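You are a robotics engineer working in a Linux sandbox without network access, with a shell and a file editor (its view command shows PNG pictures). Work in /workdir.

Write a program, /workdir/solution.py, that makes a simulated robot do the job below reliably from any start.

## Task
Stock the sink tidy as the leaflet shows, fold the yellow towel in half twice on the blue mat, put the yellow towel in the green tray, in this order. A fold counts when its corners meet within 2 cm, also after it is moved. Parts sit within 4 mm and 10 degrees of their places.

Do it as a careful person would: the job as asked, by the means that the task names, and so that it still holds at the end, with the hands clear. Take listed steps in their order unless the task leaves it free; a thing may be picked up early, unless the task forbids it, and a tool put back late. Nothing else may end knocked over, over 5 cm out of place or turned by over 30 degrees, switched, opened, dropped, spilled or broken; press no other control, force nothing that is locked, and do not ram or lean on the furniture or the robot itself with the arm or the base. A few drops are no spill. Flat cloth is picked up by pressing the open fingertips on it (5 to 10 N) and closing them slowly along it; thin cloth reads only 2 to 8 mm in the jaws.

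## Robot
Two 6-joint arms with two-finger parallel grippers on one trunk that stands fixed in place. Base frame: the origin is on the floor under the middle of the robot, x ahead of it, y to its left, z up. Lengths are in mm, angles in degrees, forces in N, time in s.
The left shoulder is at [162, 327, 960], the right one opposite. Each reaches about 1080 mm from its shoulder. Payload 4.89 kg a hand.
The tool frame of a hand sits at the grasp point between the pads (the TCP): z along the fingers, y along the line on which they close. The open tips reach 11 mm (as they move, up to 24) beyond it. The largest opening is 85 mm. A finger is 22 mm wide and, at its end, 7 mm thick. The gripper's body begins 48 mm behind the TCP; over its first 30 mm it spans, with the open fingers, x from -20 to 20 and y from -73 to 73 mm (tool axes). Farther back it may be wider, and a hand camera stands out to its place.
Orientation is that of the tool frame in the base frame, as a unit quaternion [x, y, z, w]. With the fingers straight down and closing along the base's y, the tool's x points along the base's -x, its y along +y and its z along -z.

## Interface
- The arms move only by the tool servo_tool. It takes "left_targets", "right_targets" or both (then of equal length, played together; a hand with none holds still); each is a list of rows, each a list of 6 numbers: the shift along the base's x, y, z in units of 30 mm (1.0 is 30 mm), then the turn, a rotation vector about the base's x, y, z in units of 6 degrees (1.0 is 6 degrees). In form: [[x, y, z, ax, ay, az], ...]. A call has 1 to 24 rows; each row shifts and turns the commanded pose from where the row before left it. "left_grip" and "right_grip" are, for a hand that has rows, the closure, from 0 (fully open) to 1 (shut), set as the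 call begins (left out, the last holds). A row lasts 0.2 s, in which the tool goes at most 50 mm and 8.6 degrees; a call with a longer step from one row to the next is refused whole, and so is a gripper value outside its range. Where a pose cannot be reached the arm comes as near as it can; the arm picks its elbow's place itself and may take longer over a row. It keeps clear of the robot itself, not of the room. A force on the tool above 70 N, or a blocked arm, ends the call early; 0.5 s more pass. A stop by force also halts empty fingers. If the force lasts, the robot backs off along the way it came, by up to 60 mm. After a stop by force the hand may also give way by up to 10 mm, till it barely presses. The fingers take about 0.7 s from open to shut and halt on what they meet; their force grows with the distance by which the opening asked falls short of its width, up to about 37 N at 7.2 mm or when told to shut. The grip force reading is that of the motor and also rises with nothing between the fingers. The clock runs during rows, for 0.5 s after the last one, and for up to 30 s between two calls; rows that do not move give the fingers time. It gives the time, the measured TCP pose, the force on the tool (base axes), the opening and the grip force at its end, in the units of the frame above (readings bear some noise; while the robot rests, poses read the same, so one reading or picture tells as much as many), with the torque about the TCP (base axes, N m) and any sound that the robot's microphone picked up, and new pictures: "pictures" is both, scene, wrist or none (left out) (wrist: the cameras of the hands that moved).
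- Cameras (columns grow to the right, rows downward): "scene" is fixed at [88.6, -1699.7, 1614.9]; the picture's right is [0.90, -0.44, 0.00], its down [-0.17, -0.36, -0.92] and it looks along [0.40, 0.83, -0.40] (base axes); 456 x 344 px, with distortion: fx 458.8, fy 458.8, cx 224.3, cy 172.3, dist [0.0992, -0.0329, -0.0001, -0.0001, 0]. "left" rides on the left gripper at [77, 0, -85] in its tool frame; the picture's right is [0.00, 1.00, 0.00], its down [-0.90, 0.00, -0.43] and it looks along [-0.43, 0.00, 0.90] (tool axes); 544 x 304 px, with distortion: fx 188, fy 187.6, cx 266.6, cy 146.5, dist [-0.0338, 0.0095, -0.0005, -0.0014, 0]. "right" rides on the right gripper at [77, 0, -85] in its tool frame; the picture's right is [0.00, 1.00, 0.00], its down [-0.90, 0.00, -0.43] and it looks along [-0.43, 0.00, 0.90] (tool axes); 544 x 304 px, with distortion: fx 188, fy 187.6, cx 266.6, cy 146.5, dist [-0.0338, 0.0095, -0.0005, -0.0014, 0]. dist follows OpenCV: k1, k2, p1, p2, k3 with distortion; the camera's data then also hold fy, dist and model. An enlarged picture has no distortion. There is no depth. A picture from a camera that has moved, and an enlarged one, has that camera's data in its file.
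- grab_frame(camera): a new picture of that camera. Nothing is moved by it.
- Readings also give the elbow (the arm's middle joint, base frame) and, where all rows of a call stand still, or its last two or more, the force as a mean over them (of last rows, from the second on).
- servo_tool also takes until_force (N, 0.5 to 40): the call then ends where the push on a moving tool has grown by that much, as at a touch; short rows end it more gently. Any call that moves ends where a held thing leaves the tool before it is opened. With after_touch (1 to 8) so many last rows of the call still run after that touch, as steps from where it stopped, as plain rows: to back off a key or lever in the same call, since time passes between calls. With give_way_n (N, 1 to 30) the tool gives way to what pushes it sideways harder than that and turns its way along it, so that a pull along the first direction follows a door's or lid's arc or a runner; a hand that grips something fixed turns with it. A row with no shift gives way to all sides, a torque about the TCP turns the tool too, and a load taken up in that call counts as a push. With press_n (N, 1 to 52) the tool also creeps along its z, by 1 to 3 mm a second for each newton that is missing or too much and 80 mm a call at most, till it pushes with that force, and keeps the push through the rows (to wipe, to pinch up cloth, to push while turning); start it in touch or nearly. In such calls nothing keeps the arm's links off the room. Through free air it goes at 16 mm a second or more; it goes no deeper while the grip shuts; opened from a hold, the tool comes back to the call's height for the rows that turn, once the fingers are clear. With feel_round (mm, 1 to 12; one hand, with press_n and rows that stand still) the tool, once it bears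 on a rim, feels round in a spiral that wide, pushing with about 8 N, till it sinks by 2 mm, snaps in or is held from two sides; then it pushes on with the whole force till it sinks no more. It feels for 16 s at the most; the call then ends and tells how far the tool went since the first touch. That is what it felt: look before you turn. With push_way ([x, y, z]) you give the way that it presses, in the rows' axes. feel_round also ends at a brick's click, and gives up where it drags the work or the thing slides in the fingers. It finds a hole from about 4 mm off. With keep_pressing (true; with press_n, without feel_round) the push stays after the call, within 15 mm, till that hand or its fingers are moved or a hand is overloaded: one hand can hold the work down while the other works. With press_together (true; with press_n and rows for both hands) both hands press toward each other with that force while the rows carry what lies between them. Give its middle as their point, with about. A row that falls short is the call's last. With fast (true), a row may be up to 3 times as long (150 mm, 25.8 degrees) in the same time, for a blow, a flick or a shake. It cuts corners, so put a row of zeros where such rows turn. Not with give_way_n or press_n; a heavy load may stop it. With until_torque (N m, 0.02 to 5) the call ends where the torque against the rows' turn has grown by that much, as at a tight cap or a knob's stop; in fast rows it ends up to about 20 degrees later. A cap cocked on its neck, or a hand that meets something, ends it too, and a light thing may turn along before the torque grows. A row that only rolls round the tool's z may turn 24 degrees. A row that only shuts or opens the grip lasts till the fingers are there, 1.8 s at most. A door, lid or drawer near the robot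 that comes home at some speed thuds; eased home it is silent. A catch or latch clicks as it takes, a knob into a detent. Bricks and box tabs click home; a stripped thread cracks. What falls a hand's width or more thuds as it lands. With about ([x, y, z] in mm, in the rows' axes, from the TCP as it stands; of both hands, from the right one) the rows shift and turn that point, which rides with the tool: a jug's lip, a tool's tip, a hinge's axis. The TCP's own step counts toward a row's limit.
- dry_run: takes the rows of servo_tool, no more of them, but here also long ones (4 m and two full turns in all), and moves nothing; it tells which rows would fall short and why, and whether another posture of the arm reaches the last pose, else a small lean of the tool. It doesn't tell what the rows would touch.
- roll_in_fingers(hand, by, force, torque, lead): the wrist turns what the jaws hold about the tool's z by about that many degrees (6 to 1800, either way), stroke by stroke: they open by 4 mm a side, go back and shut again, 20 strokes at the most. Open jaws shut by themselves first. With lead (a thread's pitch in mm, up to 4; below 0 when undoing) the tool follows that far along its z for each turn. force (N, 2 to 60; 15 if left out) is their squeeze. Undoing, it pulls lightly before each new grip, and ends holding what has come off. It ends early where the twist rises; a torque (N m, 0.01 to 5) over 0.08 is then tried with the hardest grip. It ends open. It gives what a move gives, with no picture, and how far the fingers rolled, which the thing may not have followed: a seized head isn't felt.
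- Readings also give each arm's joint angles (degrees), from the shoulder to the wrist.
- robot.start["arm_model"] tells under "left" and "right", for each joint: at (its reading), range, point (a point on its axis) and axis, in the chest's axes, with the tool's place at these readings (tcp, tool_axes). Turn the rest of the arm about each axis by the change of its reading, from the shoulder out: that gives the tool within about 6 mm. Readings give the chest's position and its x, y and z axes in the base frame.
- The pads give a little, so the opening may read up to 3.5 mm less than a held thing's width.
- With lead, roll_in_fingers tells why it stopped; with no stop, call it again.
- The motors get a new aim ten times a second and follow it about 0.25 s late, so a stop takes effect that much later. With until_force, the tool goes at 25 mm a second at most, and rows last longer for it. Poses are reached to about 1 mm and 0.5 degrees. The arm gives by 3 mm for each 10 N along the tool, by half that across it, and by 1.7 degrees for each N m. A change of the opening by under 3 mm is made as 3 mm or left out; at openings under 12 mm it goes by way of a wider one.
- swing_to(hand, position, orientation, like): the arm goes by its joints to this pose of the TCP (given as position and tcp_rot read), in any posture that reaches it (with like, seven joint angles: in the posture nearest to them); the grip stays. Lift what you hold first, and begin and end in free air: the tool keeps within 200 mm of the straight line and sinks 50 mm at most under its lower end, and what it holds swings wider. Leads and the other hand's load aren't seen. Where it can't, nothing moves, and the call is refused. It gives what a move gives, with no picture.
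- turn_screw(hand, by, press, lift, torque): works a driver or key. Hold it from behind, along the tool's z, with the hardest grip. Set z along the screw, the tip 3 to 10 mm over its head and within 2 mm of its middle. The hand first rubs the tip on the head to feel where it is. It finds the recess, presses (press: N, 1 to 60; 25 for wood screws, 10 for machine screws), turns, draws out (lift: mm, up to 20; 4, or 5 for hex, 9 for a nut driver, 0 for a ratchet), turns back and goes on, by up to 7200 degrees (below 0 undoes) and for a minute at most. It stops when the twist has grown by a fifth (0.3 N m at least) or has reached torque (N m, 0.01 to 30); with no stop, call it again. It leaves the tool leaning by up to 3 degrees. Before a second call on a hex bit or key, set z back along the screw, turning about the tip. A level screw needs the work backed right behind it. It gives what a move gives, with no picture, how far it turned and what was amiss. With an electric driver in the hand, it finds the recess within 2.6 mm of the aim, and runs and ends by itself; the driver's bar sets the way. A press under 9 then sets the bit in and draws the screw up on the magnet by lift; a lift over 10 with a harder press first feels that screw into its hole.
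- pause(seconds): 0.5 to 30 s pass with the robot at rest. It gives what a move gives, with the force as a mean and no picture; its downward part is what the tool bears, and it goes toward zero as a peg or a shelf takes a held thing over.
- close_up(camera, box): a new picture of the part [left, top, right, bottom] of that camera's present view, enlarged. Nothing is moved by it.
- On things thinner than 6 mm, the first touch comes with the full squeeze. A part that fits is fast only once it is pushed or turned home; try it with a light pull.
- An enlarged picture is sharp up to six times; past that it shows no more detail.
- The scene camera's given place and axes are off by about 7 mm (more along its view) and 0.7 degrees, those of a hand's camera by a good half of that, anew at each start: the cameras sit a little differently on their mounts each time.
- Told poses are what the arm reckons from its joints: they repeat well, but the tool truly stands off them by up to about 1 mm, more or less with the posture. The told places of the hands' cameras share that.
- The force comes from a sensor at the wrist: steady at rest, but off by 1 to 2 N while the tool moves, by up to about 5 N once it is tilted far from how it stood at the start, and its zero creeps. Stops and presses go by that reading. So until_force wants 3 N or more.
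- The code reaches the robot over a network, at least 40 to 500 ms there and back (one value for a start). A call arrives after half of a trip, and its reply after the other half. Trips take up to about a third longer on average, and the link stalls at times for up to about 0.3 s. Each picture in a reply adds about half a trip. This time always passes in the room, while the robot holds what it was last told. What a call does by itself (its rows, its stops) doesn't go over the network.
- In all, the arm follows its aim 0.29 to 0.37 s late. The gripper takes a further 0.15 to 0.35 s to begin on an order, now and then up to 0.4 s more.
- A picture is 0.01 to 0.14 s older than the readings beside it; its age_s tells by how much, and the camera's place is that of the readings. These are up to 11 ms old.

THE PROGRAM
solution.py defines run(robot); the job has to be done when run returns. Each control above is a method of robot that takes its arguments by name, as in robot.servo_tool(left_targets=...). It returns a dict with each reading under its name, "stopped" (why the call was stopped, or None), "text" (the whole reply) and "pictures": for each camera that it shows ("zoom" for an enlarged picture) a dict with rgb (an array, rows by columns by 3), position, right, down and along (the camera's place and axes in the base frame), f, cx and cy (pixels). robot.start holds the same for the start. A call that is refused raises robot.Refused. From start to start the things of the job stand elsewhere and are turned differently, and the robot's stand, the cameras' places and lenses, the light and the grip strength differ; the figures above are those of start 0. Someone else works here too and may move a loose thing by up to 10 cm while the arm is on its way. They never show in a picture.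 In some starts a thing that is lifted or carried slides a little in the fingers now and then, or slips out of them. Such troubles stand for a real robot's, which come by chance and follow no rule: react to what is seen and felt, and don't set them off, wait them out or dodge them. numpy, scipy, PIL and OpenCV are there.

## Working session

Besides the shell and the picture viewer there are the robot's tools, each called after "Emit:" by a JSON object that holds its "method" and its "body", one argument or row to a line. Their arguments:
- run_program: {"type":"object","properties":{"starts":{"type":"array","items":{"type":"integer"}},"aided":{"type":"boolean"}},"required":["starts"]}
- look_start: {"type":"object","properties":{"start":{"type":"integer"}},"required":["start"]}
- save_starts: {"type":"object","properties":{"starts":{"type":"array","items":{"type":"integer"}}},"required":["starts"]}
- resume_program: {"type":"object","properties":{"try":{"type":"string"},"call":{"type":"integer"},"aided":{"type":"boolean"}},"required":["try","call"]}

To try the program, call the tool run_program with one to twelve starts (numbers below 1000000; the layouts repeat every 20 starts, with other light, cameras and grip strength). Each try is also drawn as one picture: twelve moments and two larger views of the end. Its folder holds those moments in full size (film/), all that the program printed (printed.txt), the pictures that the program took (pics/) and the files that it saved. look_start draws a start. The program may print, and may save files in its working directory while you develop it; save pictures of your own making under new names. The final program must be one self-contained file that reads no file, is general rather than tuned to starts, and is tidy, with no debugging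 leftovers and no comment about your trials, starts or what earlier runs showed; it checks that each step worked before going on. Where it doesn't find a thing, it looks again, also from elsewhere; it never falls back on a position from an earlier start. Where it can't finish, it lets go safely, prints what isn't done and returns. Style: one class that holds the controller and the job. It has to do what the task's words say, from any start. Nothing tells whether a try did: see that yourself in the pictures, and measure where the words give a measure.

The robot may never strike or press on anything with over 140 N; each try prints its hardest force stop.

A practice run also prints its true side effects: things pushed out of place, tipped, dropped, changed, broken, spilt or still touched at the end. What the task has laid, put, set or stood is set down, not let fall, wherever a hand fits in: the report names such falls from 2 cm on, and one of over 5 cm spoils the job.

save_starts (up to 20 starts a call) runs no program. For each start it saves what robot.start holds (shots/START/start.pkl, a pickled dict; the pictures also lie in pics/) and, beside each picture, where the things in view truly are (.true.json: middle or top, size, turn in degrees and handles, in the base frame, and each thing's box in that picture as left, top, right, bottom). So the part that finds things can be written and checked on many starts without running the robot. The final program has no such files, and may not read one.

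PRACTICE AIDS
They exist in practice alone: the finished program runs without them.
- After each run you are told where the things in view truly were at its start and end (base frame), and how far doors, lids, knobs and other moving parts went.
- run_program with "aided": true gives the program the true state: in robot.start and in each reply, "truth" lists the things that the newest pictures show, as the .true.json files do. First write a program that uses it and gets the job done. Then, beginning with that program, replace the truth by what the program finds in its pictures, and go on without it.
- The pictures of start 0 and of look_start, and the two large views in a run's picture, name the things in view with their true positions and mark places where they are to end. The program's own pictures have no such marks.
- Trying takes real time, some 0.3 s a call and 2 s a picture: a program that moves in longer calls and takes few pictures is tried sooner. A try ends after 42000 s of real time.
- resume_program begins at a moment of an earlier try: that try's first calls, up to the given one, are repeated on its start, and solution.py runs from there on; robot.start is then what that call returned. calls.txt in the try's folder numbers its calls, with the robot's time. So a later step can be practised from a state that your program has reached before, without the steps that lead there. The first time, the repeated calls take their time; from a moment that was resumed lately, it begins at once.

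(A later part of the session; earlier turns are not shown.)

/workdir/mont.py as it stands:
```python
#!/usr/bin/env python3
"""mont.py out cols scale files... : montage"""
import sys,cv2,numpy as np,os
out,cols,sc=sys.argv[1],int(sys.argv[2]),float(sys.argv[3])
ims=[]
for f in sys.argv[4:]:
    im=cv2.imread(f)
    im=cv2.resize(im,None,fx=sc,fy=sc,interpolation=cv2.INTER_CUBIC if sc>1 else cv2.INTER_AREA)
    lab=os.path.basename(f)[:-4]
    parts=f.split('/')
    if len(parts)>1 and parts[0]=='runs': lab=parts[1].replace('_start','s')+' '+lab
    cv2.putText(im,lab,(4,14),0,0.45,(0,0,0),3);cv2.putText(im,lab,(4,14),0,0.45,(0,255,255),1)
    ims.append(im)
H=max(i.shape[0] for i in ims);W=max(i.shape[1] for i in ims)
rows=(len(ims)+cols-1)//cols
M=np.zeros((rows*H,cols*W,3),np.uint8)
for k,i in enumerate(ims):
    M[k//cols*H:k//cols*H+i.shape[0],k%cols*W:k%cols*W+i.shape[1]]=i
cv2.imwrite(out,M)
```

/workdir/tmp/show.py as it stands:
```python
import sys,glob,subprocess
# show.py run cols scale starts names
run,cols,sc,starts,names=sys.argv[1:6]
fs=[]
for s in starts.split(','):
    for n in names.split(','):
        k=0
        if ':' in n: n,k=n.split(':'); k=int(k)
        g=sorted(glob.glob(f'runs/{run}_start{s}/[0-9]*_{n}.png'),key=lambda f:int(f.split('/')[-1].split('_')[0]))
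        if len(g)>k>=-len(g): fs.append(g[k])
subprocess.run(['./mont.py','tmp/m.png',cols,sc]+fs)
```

View /workdir/tmp/m.png

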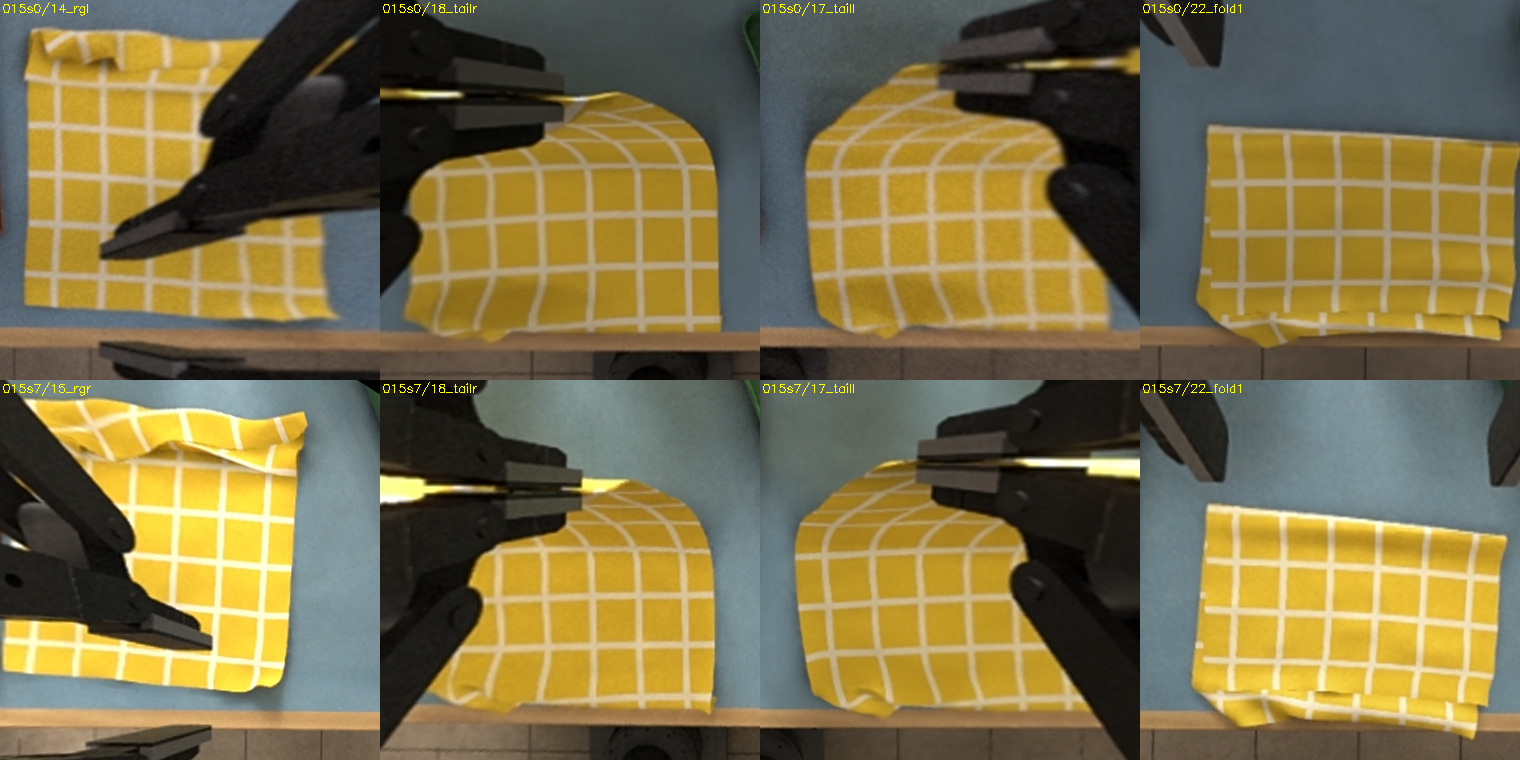

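```bash
cd /workdir && python3 tmp/show.py 015 5 0.72 0,7,14,2,16 hangA,traill,diag,Wl,Wr:1
```

```text
(no output)
```

View /workdir/tmp/m.png

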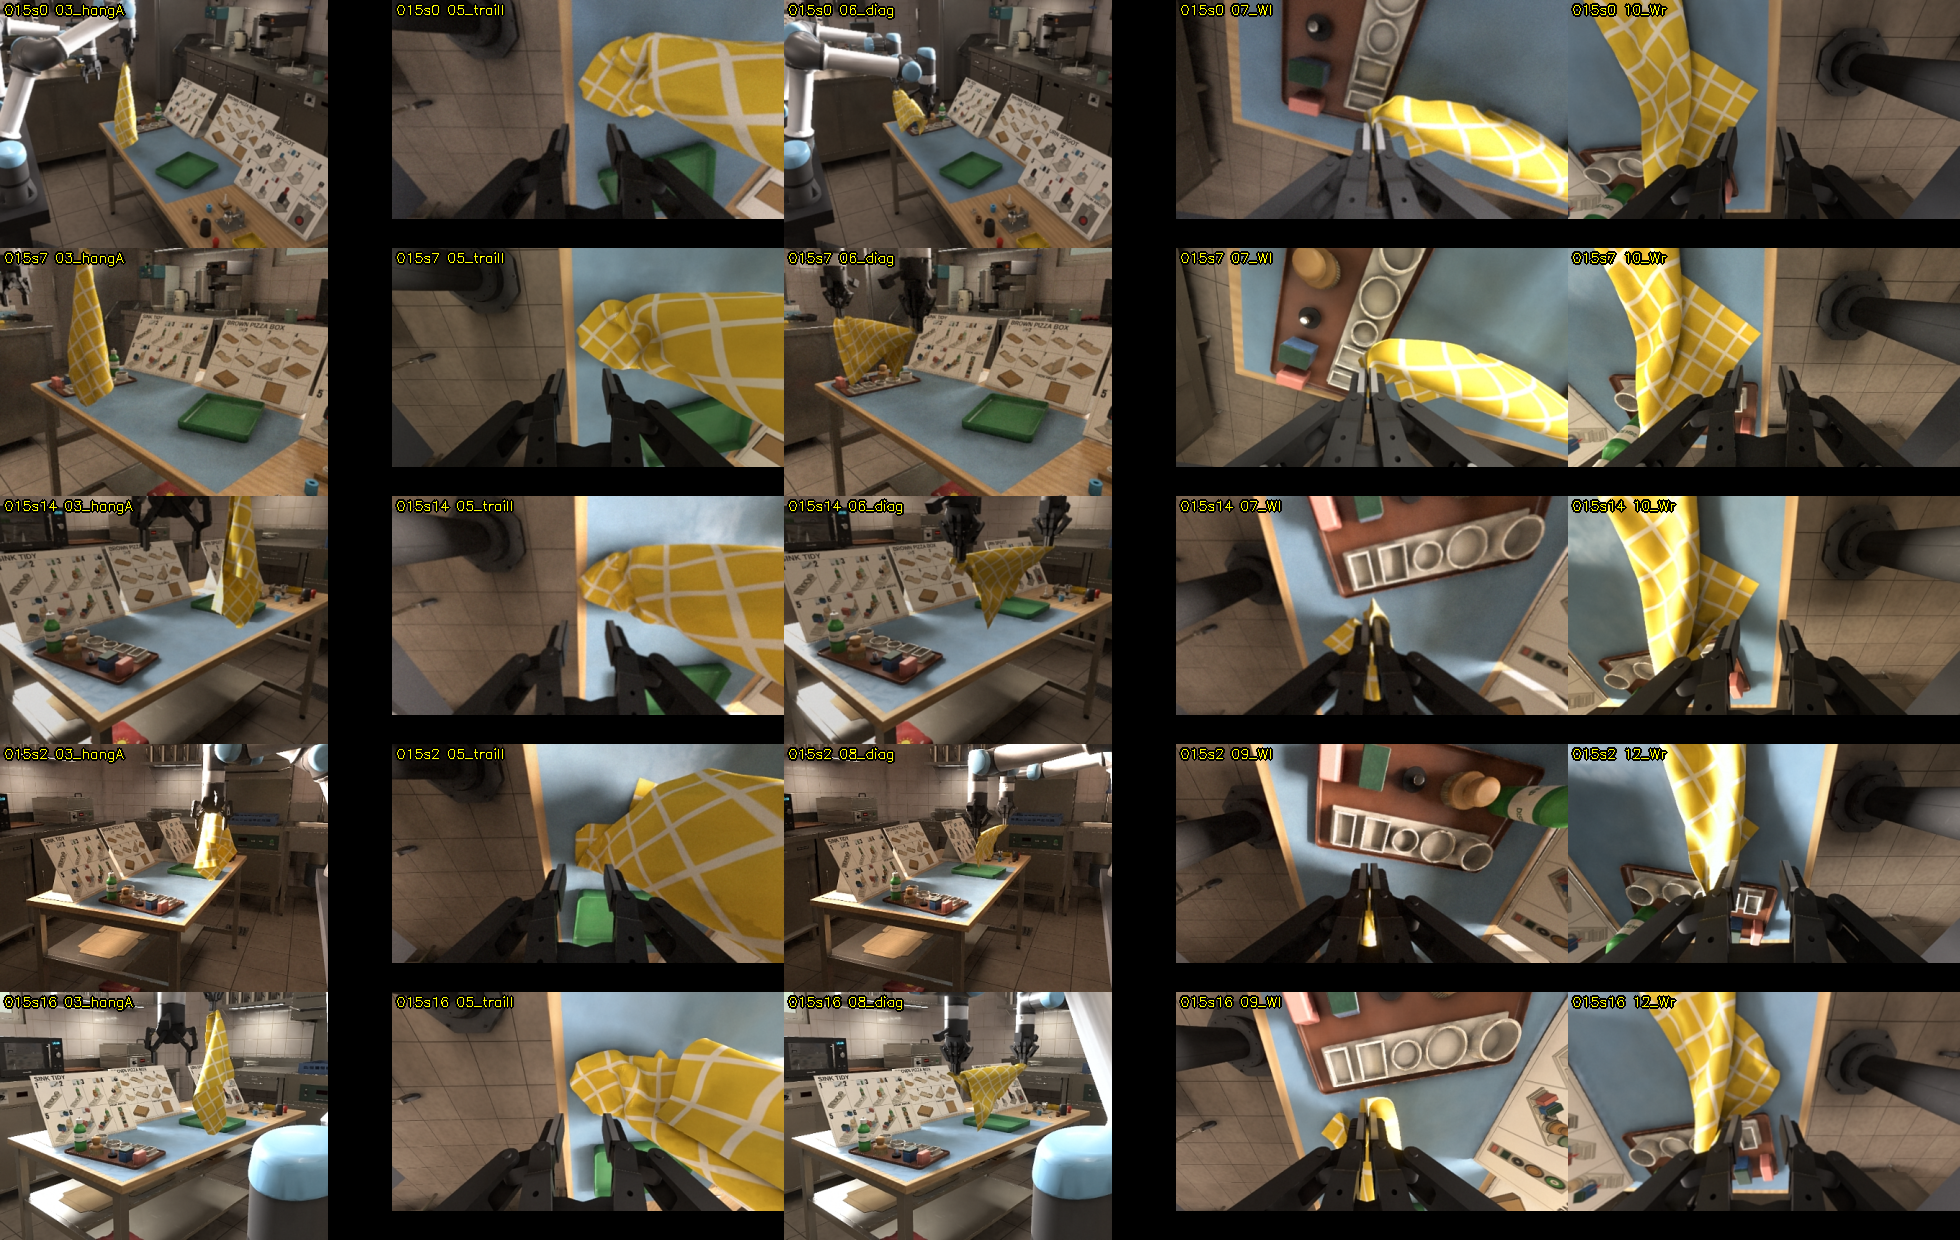

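```bash
cd /workdir; ls; wc -l src/*.py dev3.py
```

```text
__pycache__
bench.py
dev2.py
dev3.py
devlib.py
mont.py
pics
runs
shots
solution.py
src
start0
tmp
  177 src/motion.py
   74 src/towel.py
  130 dev3.py
  381 total
```

```bash
cd /workdir; cat src/motion.py; cat src/towel.py
```

```text
import numpy as np
from scipy.spatial.transform import Rotation as Rot

HANDS = ("left", "right")
SIDE = {"left": 1, "right": -1}
OTHER = {"left": "right", "right": "left"}
TABLE = 740.0
TIP = 24.0
DOWN = Rot.from_quat([0, 1, 0, 0])
STILL = [[0.0] * 6]
UP = np.array([0.0, 0.0, 1.0])


class Trouble(Exception):
    """A step did not go as planned."""


class Motion:
    # A pose is [x, y, z, yaw, lean x, lean y]: the place of the shut fingertips, the turn of the hand about
    # the vertical, and the angles by which the fingers point away from straight down.

    @staticmethod
    def heading(angle):
        return np.array([np.cos(np.radians(angle)), np.sin(np.radians(angle))])

    @staticmethod
    def bearing(v):
        return float(np.degrees(np.arctan2(v[1], v[0])))

    @staticmethod
    def unit(v):
        return np.asarray(v, float) / np.linalg.norm(v)

    @staticmethod
    def pose(xy, z, yaw=0.0, lean=(0.0, 0.0)):
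        return np.array([xy[0], xy[1], z, yaw, lean[0], lean[1]], float)

    @staticmethod
    def rotation(q):
        q = np.asarray(q)
        zero = np.zeros_like(q[..., 3])
        lean = Rot.from_rotvec(np.stack([q[..., 5], -q[..., 4], zero], -1), degrees=True)
        return lean * Rot.from_rotvec(np.stack([zero, zero, q[..., 3]], -1), degrees=True) * DOWN

    def where(self, hand):
        rot = Rot.from_quat(self.state[hand + "_tcp_rot"])
        z = rot.apply(UP)
        lean = z[:2] / max(1e-9, np.hypot(*z[:2])) * np.degrees(np.arccos(np.clip(-z[2], -1, 1)))
        yaw = (self.rotation([0, 0, 0, 0, *lean]) * DOWN.inv()).inv() * rot * DOWN.inv()
        joints = self.state[hand + "_joint angles"]
        rough = (joints[6] - joints[0]) * SIDE[hand]
        yaw = rough + (yaw.as_rotvec(degrees=True)[2] - rough + 180) % 360 - 180
        return np.r_[self.state[hand + "_position"] + TIP * z, yaw, lean]

    def arm(self, hand, poses, gap):
        """Balls (centres, radii) that cover the arm at each pose, and how far it is from full stretch."""
        poses = np.atleast_2d(poses)
        axes = self.rotation(poses).as_matrix()
        z, side = axes[:, :, 2], SIDE[hand]
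        tcp = poses[:, :3] - TIP * z
        base = np.array([60.0, 420.0 * side, 960.0])
        wrist = tcp - 242 * z
        reach = np.maximum(np.hypot(*(wrist - base)[:, :2].T), 140)
        turn = np.arctan2(*(wrist - base)[:, 1::-1].T) + side * np.arcsin(134 / reach)
        ahead = np.c_[np.cos(turn), np.sin(turn), 0 * turn]
        across = np.cross(UP, ahead)
        inward = -side * across
        link = np.cross(z, across)
        link /= np.linalg.norm(link, axis=1)[:, None]
        joint = wrist - 100 * link - 134 * inward
        span = np.linalg.norm(joint - base, axis=1)
        along = (joint - base) / span[:, None]
        short = np.clip(span, 60, 816)
        part = (425 ** 2 - 392 ** 2 + short ** 2) / (2 * short)
        elbow = base + along * part[:, None] + np.cross(along, across) * np.sqrt(np.maximum(425 ** 2 - part ** 2, 0))[:, None]
        half = gap / 2
        body = [(0, s * y, back, r) for s in (1, -1) for y, back, r in
                ((half + 5, 5, 12), (half + 9, -20, 14), (half * 0.55 + 28, -52, 21), (32, -80, 21))]
        body += [(0, 0, -85, 34), (0, 0, -120, 40), (0, 0, -160, 42), (0, 0, -200, 42), (0, 0, -242, 44),
                 (0, 0, -265, 42), (77, 0, -95, 27), (50, 0, -115, 22)]
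        body = np.array(body, float)
        balls = [tcp[:, None] + np.einsum("nij,kj->nki", axes, body[:, :3])]
        radii = list(body[:, 3])
        for start, end, count, radius in ((wrist - 120 * link, wrist - 40 * link, 3, 43),
                                          (joint - 15 * inward, joint + 90 * inward, 3, 43),
                                          (joint, elbow, 9, 44), (elbow, elbow + 140 * inward, 3, 62),
                                          (elbow + 138 * inward, base + 138 * inward, 7, 56)):
            balls.append(start[:, None] + (end - start)[:, None] * np.linspace(0, 1, count)[:, None])
            radii += [radius] * count
        twist = np.abs(poses[:, 3] - np.degrees(turn))
        return np.concatenate(balls, 1), np.array(radii), np.minimum(817 - span, 3 * (175 - twist))

    def room(self, hand, poses, gap):
        """The least distance, at each pose, of the arm from the room's things, and from the end of its reach."""
        balls, radii, slack = self.arm(hand, poses, gap)
        balls, radii = balls[:, :-10], radii[:-10]
        free = (balls[:, :, 2] - radii - TABLE)[:, [2, 3, *range(6, len(radii))]].min(1)
        for centre, angle, size, top in self.blocks.values():
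            c, s = self.heading(angle)
            d = balls[:, :, :2] - centre
            out = np.stack([np.abs(d @ [c, s]) - size[0] / 2, np.abs(d @ [-s, c]) - size[1] / 2,
                            balls[:, :, 2] - top], -1)
            dist = np.linalg.norm(np.maximum(out, 0), axis=-1) + np.minimum(out.max(-1), 0)
            free = np.minimum(free, (dist - radii).min(1))
        return free, slack

    def apart(self, left, right, gap):
        """The least distance between the arms for each pair of poses."""
        a, radii, _ = self.arm("left", left, gap)
        b = self.arm("right", right, gap)[0]
        square = (a * a).sum(-1)[:, :, None] + (b * b).sum(-1)[:, None] - 2 * a @ b.transpose(0, 2, 1)
        return (np.sqrt(np.maximum(square, 0)) - radii[:, None] - radii).min((1, 2))

    def servo(self, **order):
        reply = self.robot.servo_tool(**order)
        self.state.update(reply)
        return reply

    def spread(self, ways, step, turn=8.2):
        """The poses, row by row, that lead the hands through their waypoints together."""
        rows = {hand: [self.where(hand)] for hand in ways}
        for goals in zip(*ways.values()):
            count = 1
            for hand, goal in zip(ways, goals):
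                change = goal - rows[hand][-1]
                angle = np.linalg.norm(change[3:])
                count = max(count, (np.linalg.norm(change[:3]) + 0.42 * angle) / step, angle / turn)
            count = int(np.ceil(count))
            for hand, goal in zip(ways, goals):
                rows[hand] += list(np.linspace(rows[hand][-1], goal, count + 1)[1:])
        return {hand: np.array(poses) for hand, poses in rows.items()}

    def move(self, ways, step=46, gap=None, rest=0, **options):
        """Leads each hand through its waypoints. Returns why the move was stopped, or None."""
        rows = {}
        for hand, poses in self.spread(ways, step).items():
            rots = self.rotation(poses)
            shifts = np.diff(poses[:, :3] - TIP * rots.apply(UP), axis=0) / 30
            turns = (rots[1:] * rots[:-1].inv()).as_rotvec(degrees=True) / 6
            rows[hand] = np.c_[shifts, turns].tolist() + STILL * rest
        total = len(rows[hand])
        size = int(np.ceil(total / np.ceil(total / 24)))
        for first in range(0, total, size):
            order = {hand + "_targets": rows[hand][first:first + size] for hand in ways}
            if gap is not None:
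                order.update({hand + "_grip": 1 - gap / 85 for hand in ways})
            stopped = self.servo(**order, **options)["stopped"]
            if stopped:
                return stopped
        return None

    def fit(self, wishes, gap=0.0):
        """For {hand: (pose, way to lean)}: the poses with the least added lean that are in reach and clear."""
        amounts = np.arange(-36.0, 64, 4)
        options, costs = {}, {}
        for hand in HANDS:
            if hand not in wishes:
                options[hand], costs[hand] = self.where(hand)[None], np.zeros(1)
                continue
            q, way = wishes[hand]
            if way is None:
                way = self.unit(q[:2] - [60, 420 * SIDE[hand]])
            poses = q + np.outer(amounts, [0, 0, 0, 0, *way])
            free, slack = self.room(hand, poses, gap)
            cost = np.abs(amounts) + 4 * np.maximum(0, 22 - slack) + 4 * np.maximum(0, 14 - free)
            best = np.argsort(cost)[:12]
            options[hand], costs[hand] = poses[best], cost[best]
        i, j = np.indices((len(costs["left"]), len(costs["right"]))).reshape(2, -1)
        apart = self.apart(options["left"][i], options["right"][j], gap)
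        k = np.argmin(costs["left"][i] + costs["right"][j] + 4 * np.maximum(0, 20 - apart))
        chosen = {"left": options["left"][i[k]], "right": options["right"][j[k]]}
        return {hand: chosen[hand] for hand in wishes}

    def follow(self, wishes, **options):
        """Moves through a list of wishes as fit takes them."""
        steps = [self.fit(wish, options.get("gap") or 0.0) for wish in wishes]
        return self.move({hand: [step[hand] for step in steps] for hand in steps[0]}, **options)
from motion import *

WIDTH, LENGTH = 290.0, 392.0
AHEAD, LEFT = np.array([1.0, 0.0]), np.array([0.0, 1.0])


class Towel:
    def jaw_yaw(self, inward, near):
        """The yaw nearest to `near` at which the jaws close along `inward`."""
        return (self.bearing(inward) - near) % 180 - 90 + near

    def rest(self, hand):
        """Takes an empty hand out of the way."""
        now = self.where(hand)
        spot = self.pose((self.spot[0] - 90, self.spot[1] + 330 * SIDE[hand]), 1060, -60 * SIDE[hand])
        self.follow([{hand: (np.r_[now[:2], max(now[2], 900), now[3:]], None)}, {hand: (spot, None)}])

    def pinch_poses(self, grips, opening, roll):
        wishes = {}
        for hand, (edge, inward, yaw, pitch) in grips.items():
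            middle = edge + inward * (opening / 2 - self.outside)
            ahead = self.heading(yaw)
            wishes[hand] = (self.pose(middle, TABLE + 4, yaw, inward * roll + ahead * pitch), ahead)
        poses = self.fit(wishes, opening)
        for hand, q in poses.items():
            ahead = wishes[hand][1]
            pitch = np.radians(q[4:] @ ahead)
            q[:3] += np.r_[ahead * 8 * np.clip(pitch * 5, -1, 1), 11 * abs(np.sin(pitch))]
        return poses

    def pinch(self, grips, opening=36.0, roll=2.5, force=7):
        """Pinches up cloth for {hand: (point on its edge, inward direction, yaw, pitch)}: the outer finger pushes
        the edge up against the inner one, which stays where it is. Returns the hands that hold nothing."""
        poses = self.pinch_poses(grips, opening, roll)
        lift = lambda dz: {hand: [q + [0, 0, dz, 0, 0, 0]] for hand, q in poses.items()}
        self.move({hand: lift(60)[hand] + lift(22)[hand] for hand in poses}, gap=opening, rest=1)
        self.move(lift(0), step=10)
        self.servo(press_n=force, **{hand + "_targets": STILL * 3 for hand in grips})
        count = int(opening / 4)
        order = {hand + "_grip": 1 for hand in grips}
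        for hand, (_, inward, _, _) in grips.items():
            order[hand + "_targets"] = [[*(inward * opening / 2 / 30 / count), 0, 0, 0, 0]] * count
        self.servo(press_n=force, **order)
        if min(self.state[hand + "_grasp_force"] for hand in grips) < 15:
            self.move({hand: [self.where(hand) + [0, 0, 4, 0, 0, 0]] for hand in grips}, gap=0, rest=3)
        return [hand for hand in grips if self.state[hand + "_finger_gap"] < 0.4]

    def let_go(self, wipes):
        """Opens each hand a little, strokes the pinched cloth out along its wipe and lifts."""
        self.servo(**{hand + "_targets": STILL for hand in wipes}, **{hand + "_grip": 1 - 20 / 85 for hand in wipes})
        ways = {}
        for hand, wipe in wipes.items():
            q = self.where(hand) + [*wipe, 0, 0, 0, 0]
            ways[hand] = [q, q + [0, 0, 25, 0, 0, 0], q + [0, 0, 70, 0, 0, 0]]
        self.move(ways, step=16)

    def both(self, x, height, half, yaws, y=None, lean=0.0):
        y = self.spot[1] if y is None else y
        return {hand: (self.pose((x, y + half * SIDE[hand]), TABLE + height, yaws[hand], (lean, 0)), AHEAD) for hand in HANDS}

    def stretch(self, x, height, start, end, yaws):
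        """Lifts the towel between the hands and parts them till it is taut. Returns half the distance."""
        now = {hand: (self.where(hand) + [0, 0, 60, 0, 0, 0], None) for hand in HANDS}
        self.follow([now, self.both(x, height, start / 2, yaws)], step=40, rest=2)
        ways = {hand: [self.where(hand) + [0, SIDE[hand] * (end - start) / 2, 0, 0, 0, 0]] for hand in HANDS}
        self.move(ways, step=4, until_force=4)
        return (self.where("left")[1] - self.where("right")[1]) / 2

    def lay_tail(self, half, yaws):
        """Draws the hanging towel forward so that its lower half lies flat from the work spot on."""
        x = self.spot[0] - 18
        self.follow([self.both(x, 420, half, yaws)], rest=2)
        self.follow([self.both(x + dx, height, half, yaws) for dx, height in ((10, 390), (110, 325), (225, 200))],
                    step=25, rest=1)
```

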